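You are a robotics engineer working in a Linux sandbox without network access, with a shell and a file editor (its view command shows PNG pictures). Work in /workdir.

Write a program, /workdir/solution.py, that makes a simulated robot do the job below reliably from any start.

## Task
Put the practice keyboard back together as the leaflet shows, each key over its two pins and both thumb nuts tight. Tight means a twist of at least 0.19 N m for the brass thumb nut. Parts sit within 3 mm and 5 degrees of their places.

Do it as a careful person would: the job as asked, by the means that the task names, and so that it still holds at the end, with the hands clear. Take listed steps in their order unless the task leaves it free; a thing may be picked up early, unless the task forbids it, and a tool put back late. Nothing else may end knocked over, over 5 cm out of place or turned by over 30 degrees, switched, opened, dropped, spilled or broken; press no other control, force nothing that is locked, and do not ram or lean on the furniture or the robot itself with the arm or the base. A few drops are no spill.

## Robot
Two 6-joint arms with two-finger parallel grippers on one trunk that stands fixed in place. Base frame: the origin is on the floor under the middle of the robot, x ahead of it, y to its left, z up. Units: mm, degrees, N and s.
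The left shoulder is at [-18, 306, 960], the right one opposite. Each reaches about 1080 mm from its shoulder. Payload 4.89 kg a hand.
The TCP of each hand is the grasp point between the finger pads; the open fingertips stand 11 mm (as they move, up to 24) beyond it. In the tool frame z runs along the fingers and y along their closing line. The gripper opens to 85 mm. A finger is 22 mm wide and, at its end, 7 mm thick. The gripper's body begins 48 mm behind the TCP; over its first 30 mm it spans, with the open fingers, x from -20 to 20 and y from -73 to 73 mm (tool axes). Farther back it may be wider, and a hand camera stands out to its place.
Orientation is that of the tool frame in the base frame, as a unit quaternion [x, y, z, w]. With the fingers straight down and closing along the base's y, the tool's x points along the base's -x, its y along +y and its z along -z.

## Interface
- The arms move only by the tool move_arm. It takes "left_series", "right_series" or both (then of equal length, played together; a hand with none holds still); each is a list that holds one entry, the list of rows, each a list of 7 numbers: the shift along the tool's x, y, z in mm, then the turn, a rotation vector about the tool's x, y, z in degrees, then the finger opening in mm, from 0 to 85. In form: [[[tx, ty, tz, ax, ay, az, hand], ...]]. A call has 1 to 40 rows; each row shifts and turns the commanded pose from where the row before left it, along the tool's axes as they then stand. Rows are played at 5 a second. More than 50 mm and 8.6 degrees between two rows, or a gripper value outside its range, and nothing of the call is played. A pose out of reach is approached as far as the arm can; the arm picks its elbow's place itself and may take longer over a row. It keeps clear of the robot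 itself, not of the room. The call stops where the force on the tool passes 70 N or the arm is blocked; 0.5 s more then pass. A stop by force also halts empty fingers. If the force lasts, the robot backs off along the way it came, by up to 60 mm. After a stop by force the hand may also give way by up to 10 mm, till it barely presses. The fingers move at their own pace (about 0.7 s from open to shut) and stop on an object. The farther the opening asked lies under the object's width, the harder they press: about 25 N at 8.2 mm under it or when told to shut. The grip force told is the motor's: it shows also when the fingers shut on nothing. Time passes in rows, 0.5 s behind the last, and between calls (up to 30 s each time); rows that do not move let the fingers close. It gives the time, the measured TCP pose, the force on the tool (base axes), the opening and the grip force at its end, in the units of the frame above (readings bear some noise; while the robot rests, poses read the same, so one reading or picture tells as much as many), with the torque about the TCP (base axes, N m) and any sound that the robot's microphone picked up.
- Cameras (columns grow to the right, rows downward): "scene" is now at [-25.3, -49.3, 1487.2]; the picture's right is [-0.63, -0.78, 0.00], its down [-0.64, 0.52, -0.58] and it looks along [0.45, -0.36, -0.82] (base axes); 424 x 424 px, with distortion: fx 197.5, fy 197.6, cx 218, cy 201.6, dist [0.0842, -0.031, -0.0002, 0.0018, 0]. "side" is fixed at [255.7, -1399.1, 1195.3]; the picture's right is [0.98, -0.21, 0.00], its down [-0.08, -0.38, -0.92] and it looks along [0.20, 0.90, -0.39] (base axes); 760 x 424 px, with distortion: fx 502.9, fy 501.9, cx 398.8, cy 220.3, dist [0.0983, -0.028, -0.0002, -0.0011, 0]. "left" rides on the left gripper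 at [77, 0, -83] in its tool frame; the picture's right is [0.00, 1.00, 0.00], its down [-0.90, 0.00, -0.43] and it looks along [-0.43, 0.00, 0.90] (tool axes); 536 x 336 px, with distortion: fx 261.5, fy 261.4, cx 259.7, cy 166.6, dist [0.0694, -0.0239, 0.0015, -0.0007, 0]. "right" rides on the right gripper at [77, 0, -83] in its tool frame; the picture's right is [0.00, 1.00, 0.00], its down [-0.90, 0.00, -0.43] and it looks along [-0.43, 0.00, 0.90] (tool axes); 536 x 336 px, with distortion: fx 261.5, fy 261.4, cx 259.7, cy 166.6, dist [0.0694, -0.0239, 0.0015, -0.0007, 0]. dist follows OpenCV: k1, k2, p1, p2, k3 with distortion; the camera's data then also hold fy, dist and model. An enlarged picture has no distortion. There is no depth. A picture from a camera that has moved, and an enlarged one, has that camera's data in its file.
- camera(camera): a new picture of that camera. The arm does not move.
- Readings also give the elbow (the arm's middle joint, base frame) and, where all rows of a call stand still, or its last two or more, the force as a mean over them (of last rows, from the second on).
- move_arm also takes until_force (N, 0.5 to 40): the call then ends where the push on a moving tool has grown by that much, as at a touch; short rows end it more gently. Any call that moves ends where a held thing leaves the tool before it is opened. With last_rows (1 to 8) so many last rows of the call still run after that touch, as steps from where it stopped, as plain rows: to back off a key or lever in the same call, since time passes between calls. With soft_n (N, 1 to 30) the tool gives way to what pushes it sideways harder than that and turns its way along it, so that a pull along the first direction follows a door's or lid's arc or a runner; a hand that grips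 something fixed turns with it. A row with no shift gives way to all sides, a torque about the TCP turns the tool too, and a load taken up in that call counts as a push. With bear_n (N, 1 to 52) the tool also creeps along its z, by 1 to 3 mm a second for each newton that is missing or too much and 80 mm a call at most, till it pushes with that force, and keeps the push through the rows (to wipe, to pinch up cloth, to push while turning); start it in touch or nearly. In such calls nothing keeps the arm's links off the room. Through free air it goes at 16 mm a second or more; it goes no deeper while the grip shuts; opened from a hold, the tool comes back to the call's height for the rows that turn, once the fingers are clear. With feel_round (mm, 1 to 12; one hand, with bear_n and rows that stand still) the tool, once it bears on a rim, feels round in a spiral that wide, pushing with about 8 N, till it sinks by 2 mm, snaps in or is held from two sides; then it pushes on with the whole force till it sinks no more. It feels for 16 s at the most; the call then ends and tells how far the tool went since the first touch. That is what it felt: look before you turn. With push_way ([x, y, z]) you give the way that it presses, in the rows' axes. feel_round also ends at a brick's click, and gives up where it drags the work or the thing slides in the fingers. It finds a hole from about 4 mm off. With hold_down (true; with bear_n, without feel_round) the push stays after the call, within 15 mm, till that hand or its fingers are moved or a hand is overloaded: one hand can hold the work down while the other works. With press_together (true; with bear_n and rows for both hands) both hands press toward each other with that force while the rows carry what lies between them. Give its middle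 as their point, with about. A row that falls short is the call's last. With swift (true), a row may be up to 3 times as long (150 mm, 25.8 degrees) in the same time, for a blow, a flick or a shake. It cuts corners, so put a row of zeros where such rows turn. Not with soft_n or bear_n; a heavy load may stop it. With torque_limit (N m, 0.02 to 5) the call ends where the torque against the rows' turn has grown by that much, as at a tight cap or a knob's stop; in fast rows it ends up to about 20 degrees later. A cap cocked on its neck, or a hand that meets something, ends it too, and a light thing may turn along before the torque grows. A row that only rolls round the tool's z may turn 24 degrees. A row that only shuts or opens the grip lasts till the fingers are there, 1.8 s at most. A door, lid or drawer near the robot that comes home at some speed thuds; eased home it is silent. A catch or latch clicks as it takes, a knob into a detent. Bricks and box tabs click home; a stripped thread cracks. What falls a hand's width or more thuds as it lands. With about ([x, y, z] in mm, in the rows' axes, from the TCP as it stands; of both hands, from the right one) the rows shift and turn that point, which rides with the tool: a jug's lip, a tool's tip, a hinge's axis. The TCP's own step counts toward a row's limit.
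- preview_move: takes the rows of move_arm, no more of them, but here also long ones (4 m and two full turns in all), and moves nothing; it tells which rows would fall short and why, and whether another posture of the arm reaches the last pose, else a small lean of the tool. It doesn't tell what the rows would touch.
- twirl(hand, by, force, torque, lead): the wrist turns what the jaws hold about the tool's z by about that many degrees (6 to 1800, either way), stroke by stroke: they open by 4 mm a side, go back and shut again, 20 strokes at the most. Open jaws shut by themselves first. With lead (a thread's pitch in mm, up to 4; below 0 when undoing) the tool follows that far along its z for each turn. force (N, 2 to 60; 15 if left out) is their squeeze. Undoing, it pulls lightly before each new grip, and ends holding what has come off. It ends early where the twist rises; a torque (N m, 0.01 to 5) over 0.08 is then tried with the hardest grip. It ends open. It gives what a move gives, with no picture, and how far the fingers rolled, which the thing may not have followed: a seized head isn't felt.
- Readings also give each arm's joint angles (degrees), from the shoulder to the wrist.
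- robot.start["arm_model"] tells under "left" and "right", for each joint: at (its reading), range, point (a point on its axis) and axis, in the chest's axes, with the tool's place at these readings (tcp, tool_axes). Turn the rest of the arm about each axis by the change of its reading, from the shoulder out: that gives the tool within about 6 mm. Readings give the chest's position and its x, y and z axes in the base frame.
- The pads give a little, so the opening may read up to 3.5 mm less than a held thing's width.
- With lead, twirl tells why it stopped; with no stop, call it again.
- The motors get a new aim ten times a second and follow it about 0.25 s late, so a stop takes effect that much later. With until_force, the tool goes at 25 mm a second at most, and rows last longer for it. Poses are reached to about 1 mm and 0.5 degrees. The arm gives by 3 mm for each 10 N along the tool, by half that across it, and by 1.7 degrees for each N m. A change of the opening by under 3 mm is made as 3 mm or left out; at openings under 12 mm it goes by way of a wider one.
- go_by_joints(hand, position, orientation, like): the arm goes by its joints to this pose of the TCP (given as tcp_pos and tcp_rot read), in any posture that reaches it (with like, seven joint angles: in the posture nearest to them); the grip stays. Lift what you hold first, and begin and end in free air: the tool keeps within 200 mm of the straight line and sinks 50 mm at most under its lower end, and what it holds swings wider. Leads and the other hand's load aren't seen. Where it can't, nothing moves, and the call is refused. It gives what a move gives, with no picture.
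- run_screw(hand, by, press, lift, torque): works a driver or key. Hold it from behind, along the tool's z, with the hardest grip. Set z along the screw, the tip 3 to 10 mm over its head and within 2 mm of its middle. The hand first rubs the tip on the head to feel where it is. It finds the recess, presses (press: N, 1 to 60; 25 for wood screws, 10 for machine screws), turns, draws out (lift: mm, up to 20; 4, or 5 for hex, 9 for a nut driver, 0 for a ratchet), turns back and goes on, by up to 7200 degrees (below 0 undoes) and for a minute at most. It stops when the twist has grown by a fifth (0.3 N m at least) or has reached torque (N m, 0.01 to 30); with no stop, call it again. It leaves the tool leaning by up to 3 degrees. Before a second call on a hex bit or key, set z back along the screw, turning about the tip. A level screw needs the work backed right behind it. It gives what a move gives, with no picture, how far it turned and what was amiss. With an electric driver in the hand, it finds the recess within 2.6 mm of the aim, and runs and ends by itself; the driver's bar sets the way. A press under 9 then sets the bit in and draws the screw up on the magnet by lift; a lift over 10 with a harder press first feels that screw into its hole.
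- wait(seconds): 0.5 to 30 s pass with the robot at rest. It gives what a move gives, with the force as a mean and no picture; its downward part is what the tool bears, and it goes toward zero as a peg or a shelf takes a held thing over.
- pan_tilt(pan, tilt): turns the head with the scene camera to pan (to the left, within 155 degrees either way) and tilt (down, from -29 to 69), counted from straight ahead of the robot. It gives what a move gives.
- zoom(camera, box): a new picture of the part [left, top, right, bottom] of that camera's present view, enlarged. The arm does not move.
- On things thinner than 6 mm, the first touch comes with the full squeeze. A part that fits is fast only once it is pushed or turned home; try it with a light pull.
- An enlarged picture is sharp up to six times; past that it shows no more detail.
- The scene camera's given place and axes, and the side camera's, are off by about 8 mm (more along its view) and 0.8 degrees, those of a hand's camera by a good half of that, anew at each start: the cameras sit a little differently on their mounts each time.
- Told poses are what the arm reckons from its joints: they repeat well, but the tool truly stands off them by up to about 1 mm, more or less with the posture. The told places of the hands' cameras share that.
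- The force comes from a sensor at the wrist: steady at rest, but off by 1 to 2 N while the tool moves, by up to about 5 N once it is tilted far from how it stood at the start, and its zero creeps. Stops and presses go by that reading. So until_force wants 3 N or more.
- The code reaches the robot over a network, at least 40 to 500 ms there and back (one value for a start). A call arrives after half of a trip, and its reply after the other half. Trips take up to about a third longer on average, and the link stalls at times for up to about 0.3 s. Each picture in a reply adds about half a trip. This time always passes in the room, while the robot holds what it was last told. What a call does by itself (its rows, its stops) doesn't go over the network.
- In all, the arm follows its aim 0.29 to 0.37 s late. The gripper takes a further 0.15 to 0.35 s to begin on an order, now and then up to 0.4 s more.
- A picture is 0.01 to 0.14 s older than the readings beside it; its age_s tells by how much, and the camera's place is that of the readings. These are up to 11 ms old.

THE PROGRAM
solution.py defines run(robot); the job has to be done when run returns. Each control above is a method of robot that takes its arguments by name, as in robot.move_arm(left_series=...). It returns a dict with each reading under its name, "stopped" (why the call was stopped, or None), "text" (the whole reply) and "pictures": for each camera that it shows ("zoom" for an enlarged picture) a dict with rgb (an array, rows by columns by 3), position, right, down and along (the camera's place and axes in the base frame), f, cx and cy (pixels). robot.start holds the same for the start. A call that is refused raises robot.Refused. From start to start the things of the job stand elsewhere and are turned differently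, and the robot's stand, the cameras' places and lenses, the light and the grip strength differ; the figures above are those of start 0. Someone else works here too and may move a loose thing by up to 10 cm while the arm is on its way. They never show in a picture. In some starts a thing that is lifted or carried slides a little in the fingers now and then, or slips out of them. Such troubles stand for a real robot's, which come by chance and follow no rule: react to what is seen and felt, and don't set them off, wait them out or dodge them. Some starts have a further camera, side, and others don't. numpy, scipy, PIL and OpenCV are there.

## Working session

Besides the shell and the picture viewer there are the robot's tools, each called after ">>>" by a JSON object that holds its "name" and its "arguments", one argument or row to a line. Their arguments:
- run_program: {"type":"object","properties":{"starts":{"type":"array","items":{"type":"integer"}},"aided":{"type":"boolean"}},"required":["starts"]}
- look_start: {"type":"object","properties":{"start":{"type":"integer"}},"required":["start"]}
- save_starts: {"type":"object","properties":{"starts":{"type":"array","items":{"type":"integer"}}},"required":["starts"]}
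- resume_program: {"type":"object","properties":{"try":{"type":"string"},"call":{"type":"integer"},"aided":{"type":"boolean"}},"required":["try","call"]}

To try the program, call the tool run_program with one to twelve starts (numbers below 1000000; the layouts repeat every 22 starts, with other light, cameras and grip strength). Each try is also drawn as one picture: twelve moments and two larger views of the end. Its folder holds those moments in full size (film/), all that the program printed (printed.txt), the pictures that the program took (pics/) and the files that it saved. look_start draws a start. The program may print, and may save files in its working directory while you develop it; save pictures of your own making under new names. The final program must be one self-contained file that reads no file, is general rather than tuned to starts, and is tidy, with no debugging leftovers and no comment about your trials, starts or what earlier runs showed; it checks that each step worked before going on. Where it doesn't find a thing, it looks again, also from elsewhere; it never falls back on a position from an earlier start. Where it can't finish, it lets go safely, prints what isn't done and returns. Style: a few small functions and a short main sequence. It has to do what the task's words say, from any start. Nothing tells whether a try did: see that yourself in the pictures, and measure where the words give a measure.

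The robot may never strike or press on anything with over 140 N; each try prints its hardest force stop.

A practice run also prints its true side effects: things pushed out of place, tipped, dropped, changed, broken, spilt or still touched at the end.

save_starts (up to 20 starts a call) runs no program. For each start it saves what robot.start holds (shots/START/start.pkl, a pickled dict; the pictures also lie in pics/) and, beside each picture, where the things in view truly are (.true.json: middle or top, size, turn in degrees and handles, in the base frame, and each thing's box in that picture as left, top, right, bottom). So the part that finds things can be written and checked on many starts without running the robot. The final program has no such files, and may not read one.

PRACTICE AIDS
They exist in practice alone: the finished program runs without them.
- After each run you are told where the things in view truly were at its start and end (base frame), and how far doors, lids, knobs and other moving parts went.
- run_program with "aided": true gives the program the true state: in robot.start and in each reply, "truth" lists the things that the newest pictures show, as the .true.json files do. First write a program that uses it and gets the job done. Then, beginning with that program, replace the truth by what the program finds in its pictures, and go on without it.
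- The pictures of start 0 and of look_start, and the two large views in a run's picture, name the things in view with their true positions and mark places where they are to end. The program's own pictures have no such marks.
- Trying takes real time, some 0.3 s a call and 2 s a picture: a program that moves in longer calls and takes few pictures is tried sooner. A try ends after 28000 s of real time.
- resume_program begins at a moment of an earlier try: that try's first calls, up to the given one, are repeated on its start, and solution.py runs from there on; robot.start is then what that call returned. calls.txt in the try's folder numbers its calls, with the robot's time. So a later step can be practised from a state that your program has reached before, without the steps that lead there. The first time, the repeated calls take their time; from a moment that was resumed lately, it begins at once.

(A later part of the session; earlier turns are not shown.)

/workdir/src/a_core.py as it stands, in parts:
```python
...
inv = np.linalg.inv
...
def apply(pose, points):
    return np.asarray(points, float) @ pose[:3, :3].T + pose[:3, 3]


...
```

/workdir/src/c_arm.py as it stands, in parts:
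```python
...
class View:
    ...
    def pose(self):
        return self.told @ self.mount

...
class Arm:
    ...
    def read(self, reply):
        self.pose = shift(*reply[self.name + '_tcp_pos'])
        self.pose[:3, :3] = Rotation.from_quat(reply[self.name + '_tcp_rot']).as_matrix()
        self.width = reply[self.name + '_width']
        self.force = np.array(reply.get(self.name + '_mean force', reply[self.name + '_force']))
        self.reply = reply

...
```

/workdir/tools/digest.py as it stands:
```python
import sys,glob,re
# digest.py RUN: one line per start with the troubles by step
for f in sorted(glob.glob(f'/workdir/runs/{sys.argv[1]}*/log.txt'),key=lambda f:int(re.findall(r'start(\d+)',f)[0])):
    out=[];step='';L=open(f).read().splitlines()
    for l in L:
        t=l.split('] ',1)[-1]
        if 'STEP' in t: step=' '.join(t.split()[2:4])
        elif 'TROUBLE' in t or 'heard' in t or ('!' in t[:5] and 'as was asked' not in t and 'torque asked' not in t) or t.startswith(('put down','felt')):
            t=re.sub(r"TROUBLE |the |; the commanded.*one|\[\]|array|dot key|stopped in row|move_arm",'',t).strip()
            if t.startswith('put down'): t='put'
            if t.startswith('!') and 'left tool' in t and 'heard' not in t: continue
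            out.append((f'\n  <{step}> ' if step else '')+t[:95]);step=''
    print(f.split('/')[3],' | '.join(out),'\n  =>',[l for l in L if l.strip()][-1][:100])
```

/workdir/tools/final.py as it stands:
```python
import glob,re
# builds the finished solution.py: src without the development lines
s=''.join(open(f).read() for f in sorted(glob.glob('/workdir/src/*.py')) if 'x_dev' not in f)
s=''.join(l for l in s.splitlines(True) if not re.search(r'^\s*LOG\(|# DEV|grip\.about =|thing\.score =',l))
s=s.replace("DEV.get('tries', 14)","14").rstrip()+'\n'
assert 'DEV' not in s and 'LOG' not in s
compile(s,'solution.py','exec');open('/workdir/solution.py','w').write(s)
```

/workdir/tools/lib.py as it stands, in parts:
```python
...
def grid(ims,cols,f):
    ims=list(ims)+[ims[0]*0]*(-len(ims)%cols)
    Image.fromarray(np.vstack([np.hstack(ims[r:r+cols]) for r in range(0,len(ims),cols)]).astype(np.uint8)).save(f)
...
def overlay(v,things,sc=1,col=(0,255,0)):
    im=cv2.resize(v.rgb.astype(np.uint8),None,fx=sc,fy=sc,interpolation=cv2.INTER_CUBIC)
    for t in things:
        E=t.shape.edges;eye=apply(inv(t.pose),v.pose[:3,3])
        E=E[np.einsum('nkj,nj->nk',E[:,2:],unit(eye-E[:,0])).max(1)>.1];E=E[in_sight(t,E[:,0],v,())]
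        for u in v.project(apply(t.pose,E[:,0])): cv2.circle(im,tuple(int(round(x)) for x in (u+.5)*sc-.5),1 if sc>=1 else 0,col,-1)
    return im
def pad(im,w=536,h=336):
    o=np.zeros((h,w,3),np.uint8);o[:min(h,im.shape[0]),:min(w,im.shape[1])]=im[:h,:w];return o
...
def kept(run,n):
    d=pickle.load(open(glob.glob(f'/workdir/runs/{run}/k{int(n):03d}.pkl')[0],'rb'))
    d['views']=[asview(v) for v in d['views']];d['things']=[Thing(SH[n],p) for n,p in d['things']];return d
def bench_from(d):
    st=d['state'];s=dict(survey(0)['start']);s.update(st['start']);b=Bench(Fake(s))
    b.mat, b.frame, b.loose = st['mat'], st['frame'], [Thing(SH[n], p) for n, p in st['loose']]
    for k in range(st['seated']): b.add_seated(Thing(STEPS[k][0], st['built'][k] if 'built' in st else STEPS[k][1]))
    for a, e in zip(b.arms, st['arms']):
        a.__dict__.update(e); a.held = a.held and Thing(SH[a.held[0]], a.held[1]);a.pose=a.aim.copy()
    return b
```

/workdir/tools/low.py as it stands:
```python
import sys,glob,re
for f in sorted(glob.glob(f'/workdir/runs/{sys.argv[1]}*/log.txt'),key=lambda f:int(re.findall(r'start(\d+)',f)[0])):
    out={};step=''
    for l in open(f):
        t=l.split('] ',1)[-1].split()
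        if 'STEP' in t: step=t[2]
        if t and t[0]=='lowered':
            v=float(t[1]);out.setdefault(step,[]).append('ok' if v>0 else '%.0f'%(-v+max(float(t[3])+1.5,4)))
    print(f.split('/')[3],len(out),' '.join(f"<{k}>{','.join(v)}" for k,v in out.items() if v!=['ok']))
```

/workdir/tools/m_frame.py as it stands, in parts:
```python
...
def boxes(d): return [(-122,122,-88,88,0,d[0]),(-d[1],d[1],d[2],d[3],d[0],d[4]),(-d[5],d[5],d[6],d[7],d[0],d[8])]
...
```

>>> {"name": "run_program", "arguments": {
  "starts": [48,49,51,52,54,55,59,60,62,63,64,65]
}}

```text
start 48: the program ran to its end; ended at 1497 s after 612 calls; force stops 0; side effects: none; picture: runs/025_start48/film.png
truly, at the start (base frame, mm): key frame middle [659.0, 16.0, 798.0], turned -45.0 degrees; red dot key middle [388.0, 159.0, 769.0], turned -45.0 degrees; black key middle [712.0, -185.0, 775.0], turned -45.0 degrees; orange dot key middle [563.0, 252.0, 769.0], turned -45.0 degrees; black key middle [746.0, -219.0, 775.0], turned -45.0 degrees; yellow dot key middle [309.0, 238.0, 769.0], turned -45.0 degrees; green dot key middle [504.0, -53.0, 769.0], turned 41.0 degrees; black key middle [779.0, -253.0, 775.0], turned -45.0 degrees; teal dot key middle [523.0, 292.0, 769.0], turned -45.0 degrees; black key middle [813.0, -287.0, 775.0], turned -45.0 degrees; blue dot key middle [324.0, 194.0, 769.0], turned 139.0 degrees; black key middle [892.0, -335.0, 775.0], turned -117.0 degrees; purple dot key middle [602.0, 213.0, 769.0], turned -45.0 degrees; wide red dot key middle [427.0, 119.0, 769.0], turned -45.0 degrees; contact strip middle [875.0, -178.0, 764.0], turned -45.0 degrees; cheek block middle [504.0, 366.0, 776.0], turned 141.0 degrees
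truly, at the end (base frame, mm): key frame middle [660.0, 17.0, 798.0], turned -45.0 degrees; red dot key middle [604.0, 76.0, 799.0], turned -45.0 degrees; black key middle [676.0, 37.0, 805.0], turned -45.0 degrees; orange dot key middle [620.0, 61.0, 799.0], turned -45.0 degrees; black key middle [694.0, 18.0, 805.0], turned -45.0 degrees; yellow dot key middle [637.0, 43.0, 799.0], turned -45.0 degrees; green dot key middle [653.0, 27.0, 799.0], turned -46.0 degrees; black key middle [647.0, 67.0, 805.0], turned -45.0 degrees; teal dot key middle [670.0, 10.0, 799.0], turned -45.0 degrees; black key middle [713.0, -1.0, 805.0], turned -45.0 degrees; blue dot key middle [686.0, -7.0, 799.0], turned -45.0 degrees; black key middle [627.0, 87.0, 805.0], turned -45.0 degrees; purple dot key middle [702.0, -24.0, 799.0], turned -45.0 degrees; wide red dot key middle [719.0, -40.0, 799.0], turned -45.0 degrees; contact strip middle [670.0, 27.0, 782.0], turned -45.0 degrees; cheek block middle [587.0, 94.0, 794.0], turned -45.0 degrees
The keyboard is together and both thumb nuts are tight.

start 49: the program ran to its end; ended at 1470 s after 607 calls; force stops 0; side effects: none; picture: runs/025_start49/film.png
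truly, at the start (base frame, mm): key frame middle [601.0, -105.0, 798.0], turned 25.0 degrees; red dot key middle [540.0, 192.0, 769.0], turned -90.0 degrees; black key middle [529.0, -280.0, 775.0], turned -90.0 degrees; orange dot key middle [730.0, 136.0, 769.0], turned -90.0 degrees; black key middle [529.0, -328.0, 775.0], turned -90.0 degrees; yellow dot key middle [502.0, 336.0, 769.0], turned 76.0 degrees; green dot key middle [540.0, 80.0, 769.0], turned -90.0 degrees; black key middle [529.0, -376.0, 775.0], turned -90.0 degrees; teal dot key middle [787.0, 175.0, 769.0], turned 91.0 degrees; black key middle [529.0, -424.0, 775.0], turned -90.0 degrees; blue dot key middle [522.0, 267.0, 769.0], turned -90.0 degrees; black key middle [542.0, -487.0, 775.0], turned -101.0 degrees; purple dot key middle [730.0, 80.0, 769.0], turned -90.0 degrees; wide red dot key middle [540.0, 136.0, 769.0], turned -90.0 degrees; contact strip middle [650.0, -390.0, 764.0], turned -90.0 degrees; cheek block middle [790.0, 286.0, 776.0], turned 92.0 degrees
truly, at the end (base frame, mm): key frame middle [600.0, -104.0, 798.0], turned 25.0 degrees; red dot key middle [525.0, -136.0, 799.0], turned 25.0 degrees; black key middle [586.0, -82.0, 805.0], turned 25.0 degrees; orange dot key middle [547.0, -126.0, 799.0], turned 25.0 degrees; black key middle [549.0, -99.0, 805.0], turned 25.0 degrees; yellow dot key middle [567.0, -116.0, 799.0], turned 25.0 degrees; green dot key middle [588.0, -106.0, 799.0], turned 25.0 degrees; black key middle [524.0, -112.0, 805.0], turned 26.0 degrees; teal dot key middle [610.0, -96.0, 799.0], turned 26.0 degrees; black key middle [611.0, -70.0, 805.0], turned 26.0 degrees; blue dot key middle [632.0, -87.0, 799.0], turned 25.0 degrees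; black key middle [635.0, -59.0, 805.0], turned 26.0 degrees; purple dot key middle [652.0, -77.0, 799.0], turned 26.0 degrees; wide red dot key middle [674.0, -66.0, 799.0], turned 26.0 degrees; contact strip middle [594.0, -90.0, 782.0], turned 25.0 degrees; cheek block middle [696.0, -56.0, 794.0], turned 25.0 degrees
The keyboard is together and both thumb nuts are tight.

start 51: the program ran to its end; ended at 2193 s after 1096 calls; force stops 0; side effects: keys nut1 is still touched; picture: runs/025_start51/film.png
truly, at the start (base frame, mm): key frame middle [411.0, -629.0, 798.0], turned 7.0 degrees; red dot key middle [366.0, -467.0, 769.0], turned 92.0 degrees; black key middle [329.0, -780.0, 775.0], turned -90.0 degrees; orange dot key middle [530.0, -364.0, 769.0], turned -90.0 degrees; black key middle [329.0, -828.0, 775.0], turned -90.0 degrees; yellow dot key middle [340.0, -196.0, 769.0], turned -90.0 degrees; green dot key middle [340.0, -420.0, 769.0], turned -90.0 degrees; black key middle [329.0, -876.0, 775.0], turned -90.0 degrees; teal dot key middle [530.0, -308.0, 769.0], turned -90.0 degrees; black key middle [329.0, -924.0, 775.0], turned -90.0 degrees; blue dot key middle [340.0, -252.0, 769.0], turned -90.0 degrees; black key middle [290.0, -1021.0, 775.0], turned 22.0 degrees; purple dot key middle [530.0, -420.0, 769.0], turned -90.0 degrees; wide red dot key middle [340.0, -364.0, 769.0], turned -90.0 degrees; contact strip middle [450.0, -890.0, 764.0], turned -90.0 degrees; cheek block middle [613.0, -247.0, 776.0], turned 101.0 degrees
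truly, at the end (base frame, mm): key frame middle [412.0, -628.0, 798.0], turned 6.0 degrees; red dot key middle [330.0, -635.0, 799.0], turned 6.0 degrees; black key middle [336.0, -612.0, 805.0], turned 6.0 degrees; orange dot key middle [353.0, -633.0, 799.0], turned 6.0 degrees; black key middle [405.0, -604.0, 805.0], turned 6.0 degrees; yellow dot key middle [377.0, -631.0, 799.0], turned 6.0 degrees; green dot key middle [400.0, -628.0, 799.0], turned 6.0 degrees; black key middle [365.0, -607.0, 805.0], turned 6.0 degrees; teal dot key middle [423.0, -626.0, 799.0], turned 6.0 degrees; black key middle [432.0, -600.0, 805.0], turned 7.0 degrees; blue dot key middle [447.0, -623.0, 799.0], turned 6.0 degrees; black key middle [459.0, -597.0, 805.0], turned 7.0 degrees; purple dot key middle [470.0, -620.0, 799.0], turned 6.0 degrees; wide red dot key middle [493.0, -617.0, 799.0], turned 6.0 degrees; contact strip middle [411.0, -613.0, 782.0], turned 7.0 degrees; cheek block middle [306.0, -639.0, 794.0], turned 6.0 degrees
the contact strip is no longer where it was
the thumb nut does not go over its pins
the thumb nut does not go over its pins
the thumb nut does not go over its pins
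the thumb nut does not go over its pins

start 52: the program ran to its end; ended at 1860 s after 744 calls; force stops 0; side effects: none; picture: runs/025_start52/film.png
truly, at the start (base frame, mm): key frame middle [692.0, -88.0, 798.0], turned -45.0 degrees; red dot key middle [421.0, 54.0, 769.0], turned -45.0 degrees; black key middle [745.0, -289.0, 775.0], turned -45.0 degrees; orange dot key middle [595.0, 148.0, 769.0], turned -45.0 degrees; black key middle [779.0, -323.0, 775.0], turned -45.0 degrees; yellow dot key middle [342.0, 134.0, 769.0], turned -45.0 degrees; green dot key middle [516.0, -141.0, 769.0], turned 72.0 degrees; black key middle [813.0, -357.0, 775.0], turned -45.0 degrees; teal dot key middle [555.0, 188.0, 769.0], turned -45.0 degrees; black key middle [846.0, -391.0, 775.0], turned -45.0 degrees; blue dot key middle [381.0, 94.0, 769.0], turned -45.0 degrees; black key middle [880.0, -425.0, 775.0], turned -45.0 degrees; purple dot key middle [634.0, 108.0, 769.0], turned -45.0 degrees; wide red dot key middle [460.0, 14.0, 769.0], turned -45.0 degrees; contact strip middle [853.0, -277.0, 764.0], turned 133.0 degrees; cheek block middle [516.0, 228.0, 776.0], turned -45.0 degrees
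truly, at the end (base frame, mm): key frame middle [692.0, -87.0, 798.0], turned -45.0 degrees; red dot key middle [636.0, -27.0, 799.0], turned -45.0 degrees; black key middle [708.0, -67.0, 805.0], turned -45.0 degrees; orange dot key middle [652.0, -45.0, 799.0], turned -45.0 degrees; black key middle [660.0, -17.0, 805.0], turned -46.0 degrees; yellow dot key middle [669.0, -61.0, 799.0], turned -45.0 degrees; green dot key middle [686.0, -77.0, 799.0], turned -46.0 degrees; black key middle [746.0, -105.0, 805.0], turned -46.0 degrees; teal dot key middle [702.0, -94.0, 799.0], turned -45.0 degrees; black key middle [680.0, -37.0, 805.0], turned -45.0 degrees; blue dot key middle [718.0, -111.0, 799.0], turned -46.0 degrees; black key middle [727.0, -86.0, 805.0], turned -46.0 degrees; purple dot key middle [735.0, -128.0, 799.0], turned -45.0 degrees; wide red dot key middle [751.0, -144.0, 799.0], turned -45.0 degrees; contact strip middle [703.0, -77.0, 782.0], turned 135.0 degrees; cheek block middle [619.0, -11.0, 794.0], turned -45.0 degrees
the left arm was stopped in row 5 (left hand): the held thing left the tool; the commanded pose is now the measured one
the right arm was stopped in row 4 (right hand): the held thing left the tool; the commanded pose is now the measured one
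the rail was not found
The keyboard is together and both thumb nuts are tight.

start 54: the program ran to its end; ended at 2384 s after 1161 calls; force stops 0; side effects: keys nut0 is still touched; picture: runs/025_start54/film.png
truly, at the start (base frame, mm): key frame middle [453.0, -666.0, 798.0], turned 0.0 degrees; red dot key middle [340.0, -308.0, 769.0], turned -90.0 degrees; black key middle [329.0, -780.0, 775.0], turned -90.0 degrees; orange dot key middle [530.0, -364.0, 769.0], turned -90.0 degrees; black key middle [329.0, -828.0, 775.0], turned -90.0 degrees; yellow dot key middle [340.0, -196.0, 769.0], turned -90.0 degrees; green dot key middle [253.0, -546.0, 769.0], turned -164.0 degrees; black key middle [329.0, -876.0, 775.0], turned -90.0 degrees; teal dot key middle [516.0, -142.0, 760.0], turned 96.0 degrees; black key middle [329.0, -924.0, 775.0], turned -90.0 degrees; blue dot key middle [340.0, -252.0, 769.0], turned -90.0 degrees; black key middle [315.0, -981.0, 775.0], turned 69.0 degrees; purple dot key middle [530.0, -420.0, 769.0], turned -90.0 degrees; wide red dot key middle [340.0, -364.0, 769.0], turned -90.0 degrees; contact strip middle [447.0, -903.0, 764.0], turned 102.0 degrees; cheek block middle [530.0, -252.0, 776.0], turned -90.0 degrees
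truly, at the end (base frame, mm): key frame middle [453.0, -666.0, 798.0], turned 0.0 degrees; red dot key middle [371.0, -664.0, 799.0], turned 0.0 degrees; black key middle [504.0, -641.0, 805.0], turned 0.0 degrees; orange dot key middle [395.0, -663.0, 799.0], turned 0.0 degrees; black key middle [477.0, -640.0, 805.0], turned 0.0 degrees; yellow dot key middle [418.0, -664.0, 799.0], turned 0.0 degrees; green dot key middle [441.0, -663.0, 799.0], turned 0.0 degrees; black key middle [381.0, -641.0, 805.0], turned 0.0 degrees; teal dot key middle [465.0, -663.0, 799.0], turned 0.0 degrees; black key middle [449.0, -640.0, 805.0], turned 0.0 degrees; blue dot key middle [488.0, -663.0, 799.0], turned 0.0 degrees; black key middle [409.0, -640.0, 805.0], turned -1.0 degrees; purple dot key middle [512.0, -664.0, 799.0], turned 0.0 degrees; wide red dot key middle [535.0, -664.0, 799.0], turned 0.0 degrees; contact strip middle [453.0, -650.0, 782.0], turned -180.0 degrees; cheek block middle [347.0, -663.0, 794.0], turned 0.0 degrees
the right arm fell short of its goal
the right arm fell short of its goal
the right arm was stopped in row 21 (right hand): the held thing left the tool; the commanded pose is now the measured one
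the thumb nut does not go over its pins
the thumb nut does not go over its pins
the thumb nut does not go over its pins
the thumb nut does not go over its pins

start 55: the program ran to its end; ended at 1529 s after 630 calls; force stops 0; side effects: none; picture: runs/025_start55/film.png
truly, at the start (base frame, mm): key frame middle [581.0, -107.0, 798.0], turned 123.0 degrees; red dot key middle [540.0, 192.0, 769.0], turned -90.0 degrees; black key middle [529.0, -280.0, 775.0], turned -90.0 degrees; orange dot key middle [730.0, 136.0, 769.0], turned -90.0 degrees; black key middle [516.0, -334.0, 775.0], turned 73.0 degrees; yellow dot key middle [540.0, 304.0, 769.0], turned -90.0 degrees; green dot key middle [540.0, 80.0, 769.0], turned -90.0 degrees; black key middle [529.0, -376.0, 775.0], turned -90.0 degrees; teal dot key middle [730.0, 192.0, 769.0], turned -90.0 degrees; black key middle [504.0, -422.0, 775.0], turned 69.0 degrees; blue dot key middle [540.0, 248.0, 769.0], turned -90.0 degrees; black key middle [552.0, -519.0, 775.0], turned -81.0 degrees; purple dot key middle [847.0, 99.0, 767.0], turned 91.0 degrees; wide red dot key middle [540.0, 136.0, 769.0], turned -90.0 degrees; contact strip middle [650.0, -390.0, 764.0], turned -90.0 degrees; cheek block middle [730.0, 248.0, 776.0], turned -90.0 degrees
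truly, at the end (base frame, mm): key frame middle [580.0, -106.0, 798.0], turned 123.0 degrees; red dot key middle [624.0, -176.0, 799.0], turned 123.0 degrees; black key middle [562.0, -123.0, 805.0], turned 123.0 degrees; orange dot key middle [611.0, -157.0, 799.0], turned 124.0 degrees; black key middle [546.0, -101.0, 805.0], turned 124.0 degrees; yellow dot key middle [598.0, -137.0, 799.0], turned 124.0 degrees; green dot key middle [585.0, -117.0, 799.0], turned 124.0 degrees; black key middle [532.0, -78.0, 805.0], turned 123.0 degrees; teal dot key middle [572.0, -97.0, 799.0], turned 123.0 degrees; black key middle [583.0, -159.0, 805.0], turned 124.0 degrees; blue dot key middle [559.0, -78.0, 799.0], turned 123.0 degrees; black key middle [599.0, -182.0, 805.0], turned 123.0 degrees; purple dot key middle [546.0, -59.0, 799.0], turned 123.0 degrees; wide red dot key middle [533.0, -39.0, 799.0], turned 123.0 degrees; contact strip middle [568.0, -115.0, 782.0], turned -57.0 degrees; cheek block middle [637.0, -196.0, 794.0], turned 123.0 degrees
the left arm was stopped in row 5 (left hand): the held thing left the tool; the commanded pose is now the measured one
The keyboard is together and both thumb nuts are tight.

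start 59: the program ran to its end; ended at 1616 s after 786 calls; force stops 0; side effects: none; picture: runs/025_start59/film.png
truly, at the start (base frame, mm): key frame middle [676.0, 11.0, 798.0], turned 142.0 degrees; red dot key middle [423.0, 199.0, 769.0], turned -45.0 degrees; black key middle [749.0, -142.0, 775.0], turned -45.0 degrees; orange dot key middle [597.0, 294.0, 769.0], turned -45.0 degrees; black key middle [773.0, -171.0, 775.0], turned 129.0 degrees; yellow dot key middle [325.0, 262.0, 769.0], turned 131.0 degrees; green dot key middle [527.0, -29.0, 769.0], turned -136.0 degrees; black key middle [817.0, -210.0, 775.0], turned -45.0 degrees; teal dot key middle [557.0, 334.0, 769.0], turned -45.0 degrees; black key middle [850.0, -244.0, 775.0], turned -45.0 degrees; blue dot key middle [383.0, 239.0, 769.0], turned -45.0 degrees; black key middle [893.0, -320.0, 775.0], turned 162.0 degrees; purple dot key middle [636.0, 255.0, 769.0], turned -45.0 degrees; wide red dot key middle [462.0, 160.0, 769.0], turned -45.0 degrees; contact strip middle [912.0, -134.0, 764.0], turned -45.0 degrees; cheek block middle [571.0, 433.0, 776.0], turned 146.0 degrees
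truly, at the end (base frame, mm): key frame middle [675.0, 11.0, 798.0], turned 142.0 degrees; red dot key middle [738.0, -42.0, 799.0], turned 143.0 degrees; black key middle [621.0, 22.0, 805.0], turned 142.0 degrees; orange dot key middle [720.0, -27.0, 799.0], turned 143.0 degrees; black key middle [641.0, 6.0, 805.0], turned 142.0 degrees; yellow dot key middle [701.0, -13.0, 799.0], turned 142.0 degrees; green dot key middle [682.0, 1.0, 799.0], turned 142.0 degrees; black key middle [695.0, -37.0, 805.0], turned 142.0 degrees; teal dot key middle [665.0, 16.0, 799.0], turned 142.0 degrees; black key middle [717.0, -54.0, 805.0], turned 143.0 degrees; blue dot key middle [646.0, 30.0, 799.0], turned 142.0 degrees; black key middle [662.0, -12.0, 805.0], turned 142.0 degrees; purple dot key middle [629.0, 46.0, 799.0], turned 142.0 degrees; wide red dot key middle [609.0, 59.0, 799.0], turned 142.0 degrees; contact strip middle [666.0, -1.0, 782.0], turned -38.0 degrees; cheek block middle [758.0, -56.0, 794.0], turned 142.0 degrees
the cheek block does not go over its pins
Stopped: the step failed too often. Not done: tightening a thumb nut, tightening a thumb nut.

start 60: the program ran to its end; ended at 2148 s after 908 calls; force stops 0; side effects: none; picture: runs/025_start60/film.png
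truly, at the start (base frame, mm): key frame middle [661.0, -121.0, 798.0], turned -78.0 degrees; red dot key middle [423.0, 58.0, 769.0], turned -45.0 degrees; black key middle [749.0, -284.0, 775.0], turned -45.0 degrees; orange dot key middle [597.0, 153.0, 769.0], turned -45.0 degrees; black key middle [783.0, -318.0, 775.0], turned -45.0 degrees; yellow dot key middle [344.0, 137.0, 769.0], turned -45.0 degrees; green dot key middle [481.0, -31.0, 769.0], turned -45.0 degrees; black key middle [817.0, -352.0, 775.0], turned -45.0 degrees; teal dot key middle [620.0, 260.0, 769.0], turned 147.0 degrees; black key middle [850.0, -386.0, 775.0], turned -45.0 degrees; blue dot key middle [295.0, 166.0, 760.0], turned -47.0 degrees; black key middle [884.0, -420.0, 775.0], turned -45.0 degrees; purple dot key middle [636.0, 113.0, 769.0], turned -45.0 degrees; wide red dot key middle [462.0, 18.0, 769.0], turned -45.0 degrees; contact strip middle [901.0, -287.0, 764.0], turned 140.0 degrees; cheek block middle [518.0, 232.0, 776.0], turned -45.0 degrees
truly, at the end (base frame, mm): key frame middle [662.0, -120.0, 798.0], turned -78.0 degrees; red dot key middle [646.0, -39.0, 799.0], turned -78.0 degrees; black key middle [698.0, -164.0, 805.0], turned -78.0 degrees; orange dot key middle [651.0, -62.0, 799.0], turned -77.0 degrees; black key middle [670.0, -44.0, 805.0], turned -77.0 degrees; yellow dot key middle [656.0, -85.0, 799.0], turned -78.0 degrees; green dot key middle [661.0, -108.0, 799.0], turned -78.0 degrees; black key middle [677.0, -71.0, 805.0], turned -78.0 degrees; teal dot key middle [666.0, -131.0, 799.0], turned -78.0 degrees; black key middle [686.0, -111.0, 805.0], turned -78.0 degrees; blue dot key middle [671.0, -154.0, 799.0], turned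 -77.0 degrees; black key middle [692.0, -137.0, 805.0], turned -78.0 degrees; purple dot key middle [676.0, -177.0, 799.0], turned -77.0 degrees; wide red dot key middle [682.0, -200.0, 799.0], turned -78.0 degrees; contact strip middle [677.0, -118.0, 782.0], turned -77.0 degrees; cheek block middle [641.0, -17.0, 794.0], turned -78.0 degrees
the orange dot key is no longer where it was
the black key could not be lined up
the rail does not go over its pins
Stopped: the step failed too often. Not done: tightening a thumb nut.

start 62: the program ran to its end; ended at 1388 s after 639 calls; force stops 0; side effects: none; picture: runs/025_start62/film.png
truly, at the start (base frame, mm): key frame middle [660.0, -38.0, 798.0], turned 105.0 degrees; red dot key middle [423.0, 129.0, 769.0], turned -45.0 degrees; black key middle [749.0, -213.0, 775.0], turned -45.0 degrees; orange dot key middle [597.0, 223.0, 769.0], turned -45.0 degrees; black key middle [783.0, -247.0, 775.0], turned -45.0 degrees; yellow dot key middle [344.0, 208.0, 769.0], turned -45.0 degrees; green dot key middle [502.0, 49.0, 769.0], turned -45.0 degrees; black key middle [817.0, -281.0, 775.0], turned -45.0 degrees; teal dot key middle [557.0, 263.0, 769.0], turned -45.0 degrees; black key middle [850.0, -315.0, 775.0], turned -45.0 degrees; blue dot key middle [383.0, 168.0, 769.0], turned -45.0 degrees; black key middle [933.0, -351.0, 775.0], turned 57.0 degrees; purple dot key middle [636.0, 184.0, 769.0], turned -45.0 degrees; wide red dot key middle [462.0, 89.0, 769.0], turned -45.0 degrees; contact strip middle [912.0, -205.0, 764.0], turned -45.0 degrees; cheek block middle [518.0, 303.0, 776.0], turned -45.0 degrees
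truly, at the end (base frame, mm): key frame middle [660.0, -38.0, 798.0], turned 105.0 degrees; red dot key middle [679.0, -118.0, 799.0], turned 105.0 degrees; black key middle [636.0, -48.0, 805.0], turned 104.0 degrees; orange dot key middle [673.0, -96.0, 799.0], turned 105.0 degrees; black key middle [646.0, -88.0, 805.0], turned 105.0 degrees; yellow dot key middle [666.0, -73.0, 799.0], turned 105.0 degrees; green dot key middle [660.0, -50.0, 799.0], turned 105.0 degrees; black key middle [654.0, -115.0, 805.0], turned 105.0 degrees; teal dot key middle [654.0, -28.0, 799.0], turned 105.0 degrees; black key middle [623.0, 3.0, 805.0], turned 105.0 degrees; blue dot key middle [649.0, -5.0, 799.0], turned 105.0 degrees; black key middle [630.0, -22.0, 805.0], turned 104.0 degrees; purple dot key middle [642.0, 18.0, 799.0], turned 105.0 degrees; wide red dot key middle [636.0, 40.0, 799.0], turned 105.0 degrees; contact strip middle [645.0, -42.0, 782.0], turned 105.0 degrees; cheek block middle [630.0, 64.0, 794.0], turned 105.0 degrees
The keyboard is together and both thumb nuts are tight.

start 63: the program ran to its end; ended at 930 s after 477 calls; force stops 0; side effects: none; picture: runs/025_start63/film.png
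truly, at the start (base frame, mm): key frame middle [433.0, -600.0, 798.0], turned -90.0 degrees; red dot key middle [340.0, -308.0, 769.0], turned -90.0 degrees; black key middle [329.0, -780.0, 775.0], turned -90.0 degrees; orange dot key middle [663.0, -357.0, 766.0], turned -80.0 degrees; black key middle [329.0, -828.0, 775.0], turned -90.0 degrees; yellow dot key middle [340.0, -196.0, 769.0], turned -90.0 degrees; green dot key middle [332.0, -243.0, 769.0], turned -90.0 degrees; black key middle [350.0, -892.0, 775.0], turned -87.0 degrees; teal dot key middle [530.0, -308.0, 769.0], turned -90.0 degrees; black key middle [329.0, -924.0, 775.0], turned -90.0 degrees; blue dot key middle [278.0, -554.0, 769.0], turned -11.0 degrees; black key middle [379.0, -1002.0, 775.0], turned 162.0 degrees; purple dot key middle [530.0, -420.0, 769.0], turned -90.0 degrees; wide red dot key middle [340.0, -364.0, 769.0], turned -90.0 degrees; contact strip middle [450.0, -890.0, 764.0], turned -90.0 degrees; cheek block middle [530.0, -252.0, 776.0], turned -90.0 degrees
truly, at the end (base frame, mm): key frame middle [433.0, -600.0, 798.0], turned -90.0 degrees; red dot key middle [435.0, -518.0, 799.0], turned -90.0 degrees; black key middle [329.0, -780.0, 775.0], turned -90.0 degrees; orange dot key middle [435.0, -541.0, 799.0], turned -90.0 degrees; black key middle [329.0, -828.0, 775.0], turned -90.0 degrees; yellow dot key middle [435.0, -565.0, 799.0], turned -89.0 degrees; green dot key middle [436.0, -588.0, 799.0], turned -89.0 degrees; black key middle [350.0, -892.0, 775.0], turned -87.0 degrees; teal dot key middle [435.0, -612.0, 799.0], turned -90.0 degrees; black key middle [329.0, -924.0, 775.0], turned -90.0 degrees; blue dot key middle [278.0, -554.0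, 769.0], turned -11.0 degrees; black key middle [379.0, -1002.0, 775.0], turned 162.0 degrees; purple dot key middle [530.0, -420.0, 769.0], turned -90.0 degrees; wide red dot key middle [340.0, -364.0, 769.0], turned -90.0 degrees; contact strip middle [448.0, -599.0, 782.0], turned -90.0 degrees; cheek block middle [530.0, -252.0, 776.0], turned -90.0 degrees
the fingers met something on their way to the blue dot key
the fingers met something on their way to the blue dot key
the fingers met something on their way to the blue dot key
the fingers met something on their way to the blue dot key
the fingers met something on their way to the blue dot key
the fingers met something on their way to the blue dot key
the fingers met something on their way to the blue dot key
the fingers met something on their way to the blue dot key
the fingers met something on their way to the blue dot key
the fingers met something on their way to the blue dot key
the fingers met something on their way to the blue dot key
the fingers met something on their way to the blue dot key
the fingers met something on their way to the blue dot key
the fingers met something on their way to the blue dot key
Stopped: the step failed too often. Not done: seating the blue dot key, seating the purple dot key, seating the wide red dot key, seating the black key, seating the black key, seating the black key, seating the black key, seating the black key, seating the cheek block, seating the cheek block, seating the rail, seating the thumb nut, seating the thumb nut, tightening a thumb nut, tightening a thumb nut.

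start 64: the program ran to its end; ended at 1172 s after 740 calls; force stops 0; side effects: none; picture: runs/025_start64/film.png
truly, at the start (base frame, mm): key frame middle [433.0, -100.0, 798.0], turned -90.0 degrees; red dot key middle [340.0, 192.0, 769.0], turned -90.0 degrees; black key middle [329.0, -280.0, 775.0], turned -90.0 degrees; orange dot key middle [530.0, 136.0, 769.0], turned -90.0 degrees; black key middle [329.0, -328.0, 775.0], turned -90.0 degrees; yellow dot key middle [340.0, 304.0, 769.0], turned -90.0 degrees; green dot key middle [289.0, 7.0, 769.0], turned 2.0 degrees; black key middle [335.0, -386.0, 775.0], turned 85.0 degrees; teal dot key middle [586.0, 358.0, 760.0], turned 92.0 degrees; black key middle [309.0, -435.0, 775.0], turned 80.0 degrees; blue dot key middle [340.0, 248.0, 769.0], turned -90.0 degrees; black key middle [329.0, -472.0, 775.0], turned -90.0 degrees; purple dot key middle [620.0, 89.0, 769.0], turned -87.0 degrees; wide red dot key middle [340.0, 136.0, 769.0], turned -90.0 degrees; contact strip middle [438.0, -347.0, 764.0], turned -76.0 degrees; cheek block middle [530.0, 248.0, 776.0], turned -90.0 degrees
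truly, at the end (base frame, mm): key frame middle [433.0, -100.0, 798.0], turned -90.0 degrees; red dot key middle [435.0, -17.0, 799.0], turned -90.0 degrees; black key middle [459.0, -55.0, 805.0], turned -90.0 degrees; orange dot key middle [436.0, -41.0, 799.0], turned -90.0 degrees; black key middle [459.0, -97.0, 805.0], turned -90.0 degrees; yellow dot key middle [435.0, -65.0, 799.0], turned -90.0 degrees; green dot key middle [435.0, -88.0, 799.0], turned -90.0 degrees; black key middle [459.0, -27.0, 805.0], turned -90.0 degrees; teal dot key middle [436.0, -112.0, 799.0], turned -90.0 degrees; black key middle [309.0, -435.0, 775.0], turned 80.0 degrees; blue dot key middle [435.0, -135.0, 799.0], turned -90.0 degrees; black key middle [458.0, -123.0, 805.0], turned -90.0 degrees; purple dot key middle [436.0, -158.0, 799.0], turned -90.0 degrees; wide red dot key middle [435.0, -182.0, 799.0], turned -90.0 degrees; contact strip middle [448.0, -100.0, 782.0], turned 90.0 degrees; cheek block middle [530.0, 248.0, 776.0], turned -90.0 degrees
the fingers met something on their way to the red dot key
the fingers met something on their way to the black key
the fingers met something on their way to the black key
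the fingers met something on their way to the black key
the fingers met something on their way to the black key
the fingers met something on their way to the black key
the fingers met something on their way to the black key
the fingers met something on their way to the black key
the fingers met something on their way to the black key
the fingers met something on their way to the black key
the fingers met something on their way to the black key
the fingers met something on their way to the black key
the fingers met something on their way to the black key
the fingers met something on their way to the black key
the fingers met something on their way to the black key
the fingers met something on their way to the black key
the fingers met something on their way to the black key
Stopped: the step failed too often. Not done: seating the black key, seating the cheek block, seating the cheek block, seating the rail, seating the thumb nut, seating the thumb nut, tightening a thumb nut, tightening a thumb nut.

start 65: the program ran to its end; ended at 1428 s after 591 calls; force stops 0; side effects: none; picture: runs/025_start65/film.png
truly, at the start (base frame, mm): key frame middle [677.0, -243.0, 798.0], turned -42.0 degrees; red dot key middle [458.0, -48.0, 769.0], turned -45.0 degrees; black key middle [885.0, -254.0, 775.0], turned -132.0 degrees; orange dot key middle [632.0, 47.0, 769.0], turned -45.0 degrees; black key middle [818.0, -424.0, 775.0], turned -45.0 degrees; yellow dot key middle [379.0, 31.0, 769.0], turned -45.0 degrees; green dot key middle [537.0, -127.0, 769.0], turned -45.0 degrees; black key middle [852.0, -458.0, 775.0], turned -45.0 degrees; teal dot key middle [704.0, 168.0, 766.0], turned -45.0 degrees; black key middle [886.0,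 -492.0, 775.0], turned -45.0 degrees; blue dot key middle [419.0, -8.0, 769.0], turned -45.0 degrees; black key middle [920.0, -526.0, 775.0], turned -45.0 degrees; purple dot key middle [672.0, 7.0, 769.0], turned -45.0 degrees; wide red dot key middle [498.0, -88.0, 769.0], turned -45.0 degrees; contact strip middle [948.0, -382.0, 764.0], turned -45.0 degrees; cheek block middle [637.0, 196.0, 775.0], turned 111.0 degrees
truly, at the end (base frame, mm): key frame middle [678.0, -243.0, 798.0], turned -42.0 degrees; red dot key middle [618.0, -186.0, 799.0], turned -42.0 degrees; black key middle [641.0, -174.0, 805.0], turned -42.0 degrees; orange dot key middle [636.0, -202.0, 799.0], turned -42.0 degrees; black key middle [661.0, -193.0, 805.0], turned -42.0 degrees; yellow dot key middle [653.0, -218.0, 799.0], turned -42.0 degrees; green dot key middle [670.0, -233.0, 799.0], turned -42.0 degrees; black key middle [692.0, -221.0, 805.0], turned -42.0 degrees; teal dot key middle [687.0, -249.0, 799.0], turned -42.0 degrees; black key middle [712.0, -240.0, 805.0], turned -43.0 degrees; blue dot key middle [705.0, -265.0, 799.0], turned -42.0 degrees; black key middle [732.0, -258.0, 805.0], turned -41.0 degrees; purple dot key middle [722.0, -281.0, 799.0], turned -42.0 degrees; wide red dot key middle [740.0, -297.0, 799.0], turned -42.0 degrees; contact strip middle [688.0, -232.0, 782.0], turned -42.0 degrees; cheek block middle [758.0, -312.0, 794.0], turned -42.0 degrees
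The keyboard is together and both thumb nuts are tight.
```

```bash
cd /workdir; python tools/digest.py 025 | cut -c1-420; python tools/low.py 025 | cut -c1-200
```

```text
025_start48 
  <17 thumb> put | 
  <18 thumb> put 
  => [610|1490|2367] DONE
025_start49  
  => [605|1464|2345] DONE
025_start51 
  <0 contact> contact strip is no longer where it was | 
  <17 thumb> !   3 (right hand): it sank and bears again, or is held from two sides; commanded pos | felt 4.3 | felt -7.0 | felt -8.4 | felt -7.2 | felt -6.7 | felt -6.6 | felt -7.1 | thumb nut does not go over its pins [([-105.37,   71.37,  109.68])] | put | felt -7.9 | felt -6.0 | felt -6.4 | felt -6.9 | felt -6.0 | felt -6.0 | thumb nut does not go over its pins [([-106.95,   70.71,  109.55])] | put | felt -5.4 | 
  => SystemError: dev time limit
025_start52 
  <1 red> left arm was  5 (left hand): held thing left tool [([-297.97,  -84.13,  128.07])] | 
  <8 wide> right arm was  4 (right hand): held thing left tool [([-104.8 ,  -44.73,  130.39])] | put | 
  <16 rail> rail was not found | 
  <17 thumb> put | 
  <18 thumb> put 
  => [742|1854|2742] DONE
025_start54 
  <4 green> right arm fell short of its goal | right arm fell short of its goal | 
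  <14 cheek> right arm was  21 (right hand): held thing left tool [([-27.26, 185.11, 141.03])] | 
  <15 cheek> put | 
  <17 thumb> felt -6.8 | felt -6.2 | felt -5.8 | felt -5.4 | felt -5.8 | felt -5.9 | thumb nut does not go over its pins [([-105.63,   72.69,  110.44])] | put | felt -5.8 | felt -5.6 | felt -4.1 | felt -5.3 | felt -5.0 | felt -3.8 | thumb nut does not go over its pins [([-107.63,   70.06,  109.2 ])] | put | felt -6.5 | felt -4.9 | felt -4.9 | felt -5.0 | felt -4.6 | felt -4.6 | thumb nut does not go over its pins [([
  => SystemError: dev time limit
025_start55 
  <5 teal> left arm was  5 (left hand): held thing left tool [([ 169.36, -288.37,  128.09])] 
  => [628|1523|2425] DONE
025_start59 
  <15 cheek> cheek block does not go over its pins [([105.48,  11.03, 136.61])] | put | 
  <17 thumb> put | !   3 (right hand): it sank and bears again, or is held from two sides; commanded pos | felt 5.5 | 
  <18 thumb> !   3 (left hand): it sank and bears again, or is held from two sides; commanded pose | felt 4.6 
  => [786|1616|2720]    off [ 3.17  0.1  -0.4  -0.08 -0.14 -0.02]
025_start60 
  <2 orange> orange  is no longer where it was | 
  <10 black> black key could not be lined up [([-44.78,  28.93, 101.22])] | put | 
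  <16 rail> rail does not go over its pins [([ 48.2 ,  73.07, 111.87])] | put | 
  <17 thumb> !   3 (left hand): it sank and bears again, or is held from two sides; commanded pose | felt 4.2 | 
  <18 thumb> !   3 (right hand): it sank and bears again, or is held from two sides; commanded pos | felt 2.1 
  => [906|2142|3597] STOPPED the step failed too often
025_start62 
  <17 thumb> put | !   3 (right hand): it sank and bears again, or is held from two sides; commanded pos | felt 5.3 | 
  <18 thumb> put 
  => [637|1382|2296] DONE
025_start63 
  <6 blue> fingers met something on their way to blue | fingers met something on their way to blue | fingers met something on their way to blue | fingers met something on their way to blue | fingers met something on their way to blue | fingers met something on their way to blue | fingers met something on their way to blue | fingers met something on their way to blue | fingers met something on their way to blue | fing
  => [477|930|878]    off [ -0.25  -0.43 -22.7    0.37   0.49  -0.57]
025_start64 
  <1 red> fingers met something on their way to red | 
  <12 black> fingers met something on their way to black key | fingers met something on their way to black key | 
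  <13 black> fingers met something on their way to black key | fingers met something on their way to black key | fingers met something on their way to black key | fingers met something on their way to black key | fingers met something on their way to black key | fingers met something on their way to black key | fingers met something on their way to black key | fingers met something on their way to black key | fingers
  => [740|1172|1222]    off [ -1.51   0.99 -17.5    0.44  -0.12  -0.45]
025_start65 
  <17 thumb> put | 
  <18 thumb> put | !   3 (right hand): it sank and bears again, or is held from two sides; commanded pos | felt 3.9 
  => [589|1422|2384] DONE
025_start48 19 <13>19,ok
025_start49 19 <11>24,ok <15>40,ok
025_start51 18 <4>20,ok <11>21,ok <17>8,12,13,11,11,11,11,12,10,11,11,10,10,10,9,8,9,9,8,9,10,9,9,8,8,11,11,9,9
025_start52 19 <14>7,ok
025_start54 18 <12>20,21,ok <17>ok,11,11,10,10,10,10,10,10,8,9,9,9,11,10,9,9,9,8,11,10,9,9,9,9
025_start55 19 <15>7,ok
025_start59 19 <3>20,20,ok <11>22,21,21,22,ok <14>58,22,57,40,59,ok <15>6,26,7,60,61,57,23,59,59,58,ok <16>25,5,ok <17>7 <18>7
025_start60 19 <10>27,7,27,17,26,23,23,ok <11>25,ok <13>19,19,ok <14>61,ok <16>26,26,26,26,25,25,ok <17>8 <18>10
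025_start62 19 <11>23,ok <17>7
025_start63 6 
025_start64 13 
025_start65 19 <5>5,ok <18>8
```

```bash
cd /workdir; for s in 51 54; do awk "/STEP 17/,0" runs/025_start$s/log.txt | grep -v "move_arm\|frame\|miss" | cut -d']' -f2- | cut -c1-120 | head -19; done; for s in 59 60; do awk "/STEP 19/,0" runs/025_start$s/log.txt | grep "nut\|TWIRL\|STEP" | cut -d']' -f2- | cut -c1-70 | paste - - | head -13; done
```

```text
 === STEP 17 thumb nut #124
 close 0.82 thumb nut [-0.1   0.48 -0.81  0.6  -0.24  0.  ] at [197. 110.   6.] 0 #125
 pregrasp right (0, 9, 180, 0, 0, 0) 14 0.7 [-0.19 -0.15 -0.07 -0.14  0.03 -0.  ] #126
    down [-0.38 -0.21 -0.27  0.1  -0.11  0.04]
    closed 23.9 [ 0.84  0.1  -0.41]
    held 0.72 0.72 [ 0.01  0.18 -0.02 -0.04  0.01  0.  ] #127
    held 0.71 0.72 [ 0.08  0.33 -0.04 -0.05  0.   -0.  ] #128
    held 0.71 0.72 [-0.    0.53 -0.   -0.01 -0.   -0.  ] #129
    held 0.71 0.72 [ 0.19  0.35 -0.04 -0.06 -0.01  0.  ] #130
    held 0.72 0.73 [ 0.3  -0.05 -0.   -0.01  0.    0.  ] #131
 lowered -4.2 drop 2.5 [ 0.9 -0.4 -0.3]
 felt 4.3
 seated 0.27 [-0.28  0.08  5.1   0.01 -0.01 -0.  ] [0.29 0.08 5.11] False #132
 sought 1
 stock 18 #133
 sought 1
 stock 18 #134
 close 0.86 thumb nut [-0.7  -0.13 -0.67 -1.09  4.53  0.  ] at [420. -52.   6.] 0 #135
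 pregrasp right (0, 9, 180, 0, 0, 0) 14 0.69 [-0.22  0.06  0.07 -0.09  0.02 -0.  ] #136
 === STEP 17 thumb nut #142
 close 0.83 thumb nut [-0.35  0.63  0.08  0.91 -0.29 -0.  ] at [398. 127.   7.] 0 #143
 pregrasp right (0, 9, 180, 0, 0, 0) 14 0.82 [-0.26 -0.21 -0.15 -0.09  0.02 -0.  ] #144
    down [-0.54 -0.12  0.   -0.07  0.14  0.09]
    closed 25.6 [ 0.41  0.88 -1.16]
    held 0.76 0.77 [ 0.21  0.22 -0.03 -0.02 -0.    0.  ] #145
    held 0.76 0.76 [ 0.07  0.25 -0.03 -0.02 -0.03  0.  ] #146
    held 0.75 0.76 [-0.06  0.13 -0.02 -0.03 -0.02  0.  ] #147
    held 0.74 0.76 [ 0.18  0.57 -0.   -0.   -0.   -0.  ] #148
    held 0.73 0.74 [ 0.2   0.65 -0.   -0.   -0.    0.  ] #149
 lowered 2.6 drop 2.5 [-0.3 -0.3 -2.3]
 seated 0.0 [ 0.  0.  0. -0.  0. -0.] [0. 0. 0.] False #150
 sought 1
 stock 18 #151
 sought 1
 stock 18 #152
 close 0.86 thumb nut [-0.52  0.56 -0.2   1.04  0.12 -0.01] at [189. 145.   7.] 0 #153
 pregrasp right (0, 9, 180, 0, 0, 0) 14 0.75 [-0.23 -0.3  -0.17 -0.09  0.05 -0.  ] #154
    down [-0.45  0.15 -0.3   0.39 -0.04 -0.12]
 === STEP 19 tighten #188	   nut 0.77 [-106.11   71.28   65.59    0.      0.      0.  ] #189
 TWIRL 800.0 [ 0.79  0.26  2.45 -0.98 -0.62 80.11]	   nut 0.75 [-106.16   71.33   65.19    0.      0.      0.  ] #190
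 TWIRL 800.0 [ 0.4   0.79  3.44 -0.88  0.2  80.45]	   nut 0.75 [-106.12   71.35   65.1     0.      0.      0.  ] #191
 TWIRL 586.0 [ 0.29  0.42  2.52 -0.42  0.06  1.52]	   nut 0.68 [-106.21   71.29   64.51    0.      0.      0.  ] #192
 TWIRL 1.0 [ 1.24  0.76  0.92  0.06 -0.01  5.32]	   nut 0.69 [-106.2    71.4    65.03    0.      0.     -0.  ] #193
 TWIRL 1.0 [-0.35  0.6  -0.02  0.43  0.56  5.56]	   nut 0.68 [-106.11   71.39   65.44    0.      0.      0.  ] #194
 TWIRL 0.0 [-0.91  0.77 -0.65  0.6   0.17  5.74]	   nut 0.68 [-106.19   71.36   65.42    0.      0.      0.  ] #195
 TWIRL 1.0 [-0.29  0.8   0.53  0.8  -0.15  5.92]	   nut 0.68 [-106.15   71.39   65.62    0.      0.     -0.  ] #196
 TWIRL 0.0 [-0.31  1.05  0.44  0.96  0.21  5.82]	   nut 0.71 [-106.12   71.33   65.52    0.      0.      0.  ] #197
 TWIRL 0.0 [0.12 0.91 0.05 1.01 0.13 6.3 ]	   nut 0.68 [-106.2    71.32   65.5     0.      0.      0.  ] #198
 TWIRL 0.0 [-0.12  0.89 -0.29  0.85  0.22  6.65]	   nut 0.7 [-106.11   71.42   65.75    0.      0.      0.  ] #199
 TWIRL 0.0 [-0.16  0.92 -0.81  0.69  0.07  6.66]	   nut 0.69 [-106.19   71.41   65.62    0.      0.      0.  ] #200
 TWIRL 0.0 [0.08 0.82 0.8  1.15 0.45 6.95]	   nut 0.68 [-106.13   71.45   65.81    0.      0.      0.  ] #201
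 === STEP 19 tighten #227	   nut 0.66 [-105.99   72.04   65.62    0.     -0.     -0.  ] #228
 TWIRL 800.0 [ 0.26 -0.06  2.63  0.2   0.8  79.99]	   nut 0.7 [-105.77   72.23   64.39    0.     -0.     -0.  ] #229
 TWIRL 800.0 [ 0.67 -1.17  3.03 -0.82 -0.84 79.78]	   nut 0.7 [-106.03   71.98   60.68    0.     -0.     -0.  ] #230
 TWIRL 554.0 [  0.4   -0.2    3.38   0.     0.59 -14.35]	   nut 0.69 [-105.98   72.07   59.34    0.     -0.     -0.  ] #231
 TWIRL 9.0 [-0.56 -0.57  0.92 -0.08  0.17 17.72]	 === STEP 19 tighten #232
   nut 0.72 [105.88  72.17  66.4    0.     0.    -0.  ] #233	 TWIRL 800.0 [ 1.52  0.25  3.06 -0.74 -0.59 80.29]
   nut 0.73 [105.77  72.22  65.79   0.     0.     0.  ] #234	 TWIRL 800.0 [ 0.08 -0.13  3.82  0.05  1.4  80.15]
   nut 0.68 [105.88  72.31  65.94  -0.    -0.    -0.  ] #235	 TWIRL 543.0 [-0.79 -0.33  2.42 -0.37  0.4  17.64]
   nut 0.65 [105.76  72.36  65.12  -0.    -0.    -0.  ] #236	 TWIRL 18.0 [-0.64 -0.16  0.63  0.1   0.29 18.89]
   nut 0.66 [105.78  72.3   65.22  -0.    -0.    -0.  ] #237	 TWIRL 19.0 [-0.54 -0.11 -0.32  0.04 -0.06 19.74]
   nut 0.67 [105.79  72.32  65.47  -0.    -0.     0.  ] #238	 TWIRL 16.0 [-0.47  0.27 -0.41  0.53  0.02 18.68]
   nut 0.68 [105.75  72.33  65.44  -0.    -0.     0.  ] #239	 TWIRL 16.0 [-0.1   0.51 -0.39  0.5  -0.02 18.92]
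   nut 0.67 [105.74  72.32  65.67  -0.    -0.    -0.  ] #240	 TWIRL 16.0 [-0.81 -0.17 -0.09  0.58  0.21 19.74]
```

```bash
cd /workdir && export OMP_NUM_THREADS=1; for f in runs/02[15]*/log.txt; do awk '/STEP 19/{if(s)printf "%d ",s;s=0} /TWIRL/{s+=$3} END{if(s)printf "%d | ",s}' $f; done; echo; cat > /tmp/t.py <<'E'
exec(open('tools/lib.py').read())
ims=[]
for r,n in(('025_start51',132),('025_start54',150)):
    d=kept(r,n);b=bench_from(d)
    for v in d['views']: ims.append(pad(overlay(v,d['things']),536,536));print(apply(inv(b.frame),v.pose[:3,3]),v.size)
    print(b.built.boxes[-3:])
grid(ims,2,'view/m.png')
E
python /tmp/t.py
```

```text
2182 2159 | 1600 | 2186 2223 | 2190 1600 | 2146 2178 | 800 | 2164 2220 | 2194 2192 | 2170 2189 | 2152 2182 | 2189 | 2163 2333 | 2184 2202 | 2163 2168 | 
[-163.97   44.07  259.7 ] [536 332]
[ 53.85  45.57 307.67] [536 332]
[[-117.23  -95.71  -78.5    80.93   15.     49.  ]
 [  95.76  117.73  -77.12   82.38   15.     49.  ]
 [-116.73  116.75   60.89   82.66   49.     61.  ]]
[-165.66   36.99  259.14] [536 332]
[ 54.39  37.74 309.38] [536 332]
[[-116.98  -95.04  -76.81   82.69   15.     49.  ]
 [  95.2   117.06  -77.52   81.96   15.     49.  ]
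 [-116.33  117.1    61.22   82.55   49.     61.  ]]
```

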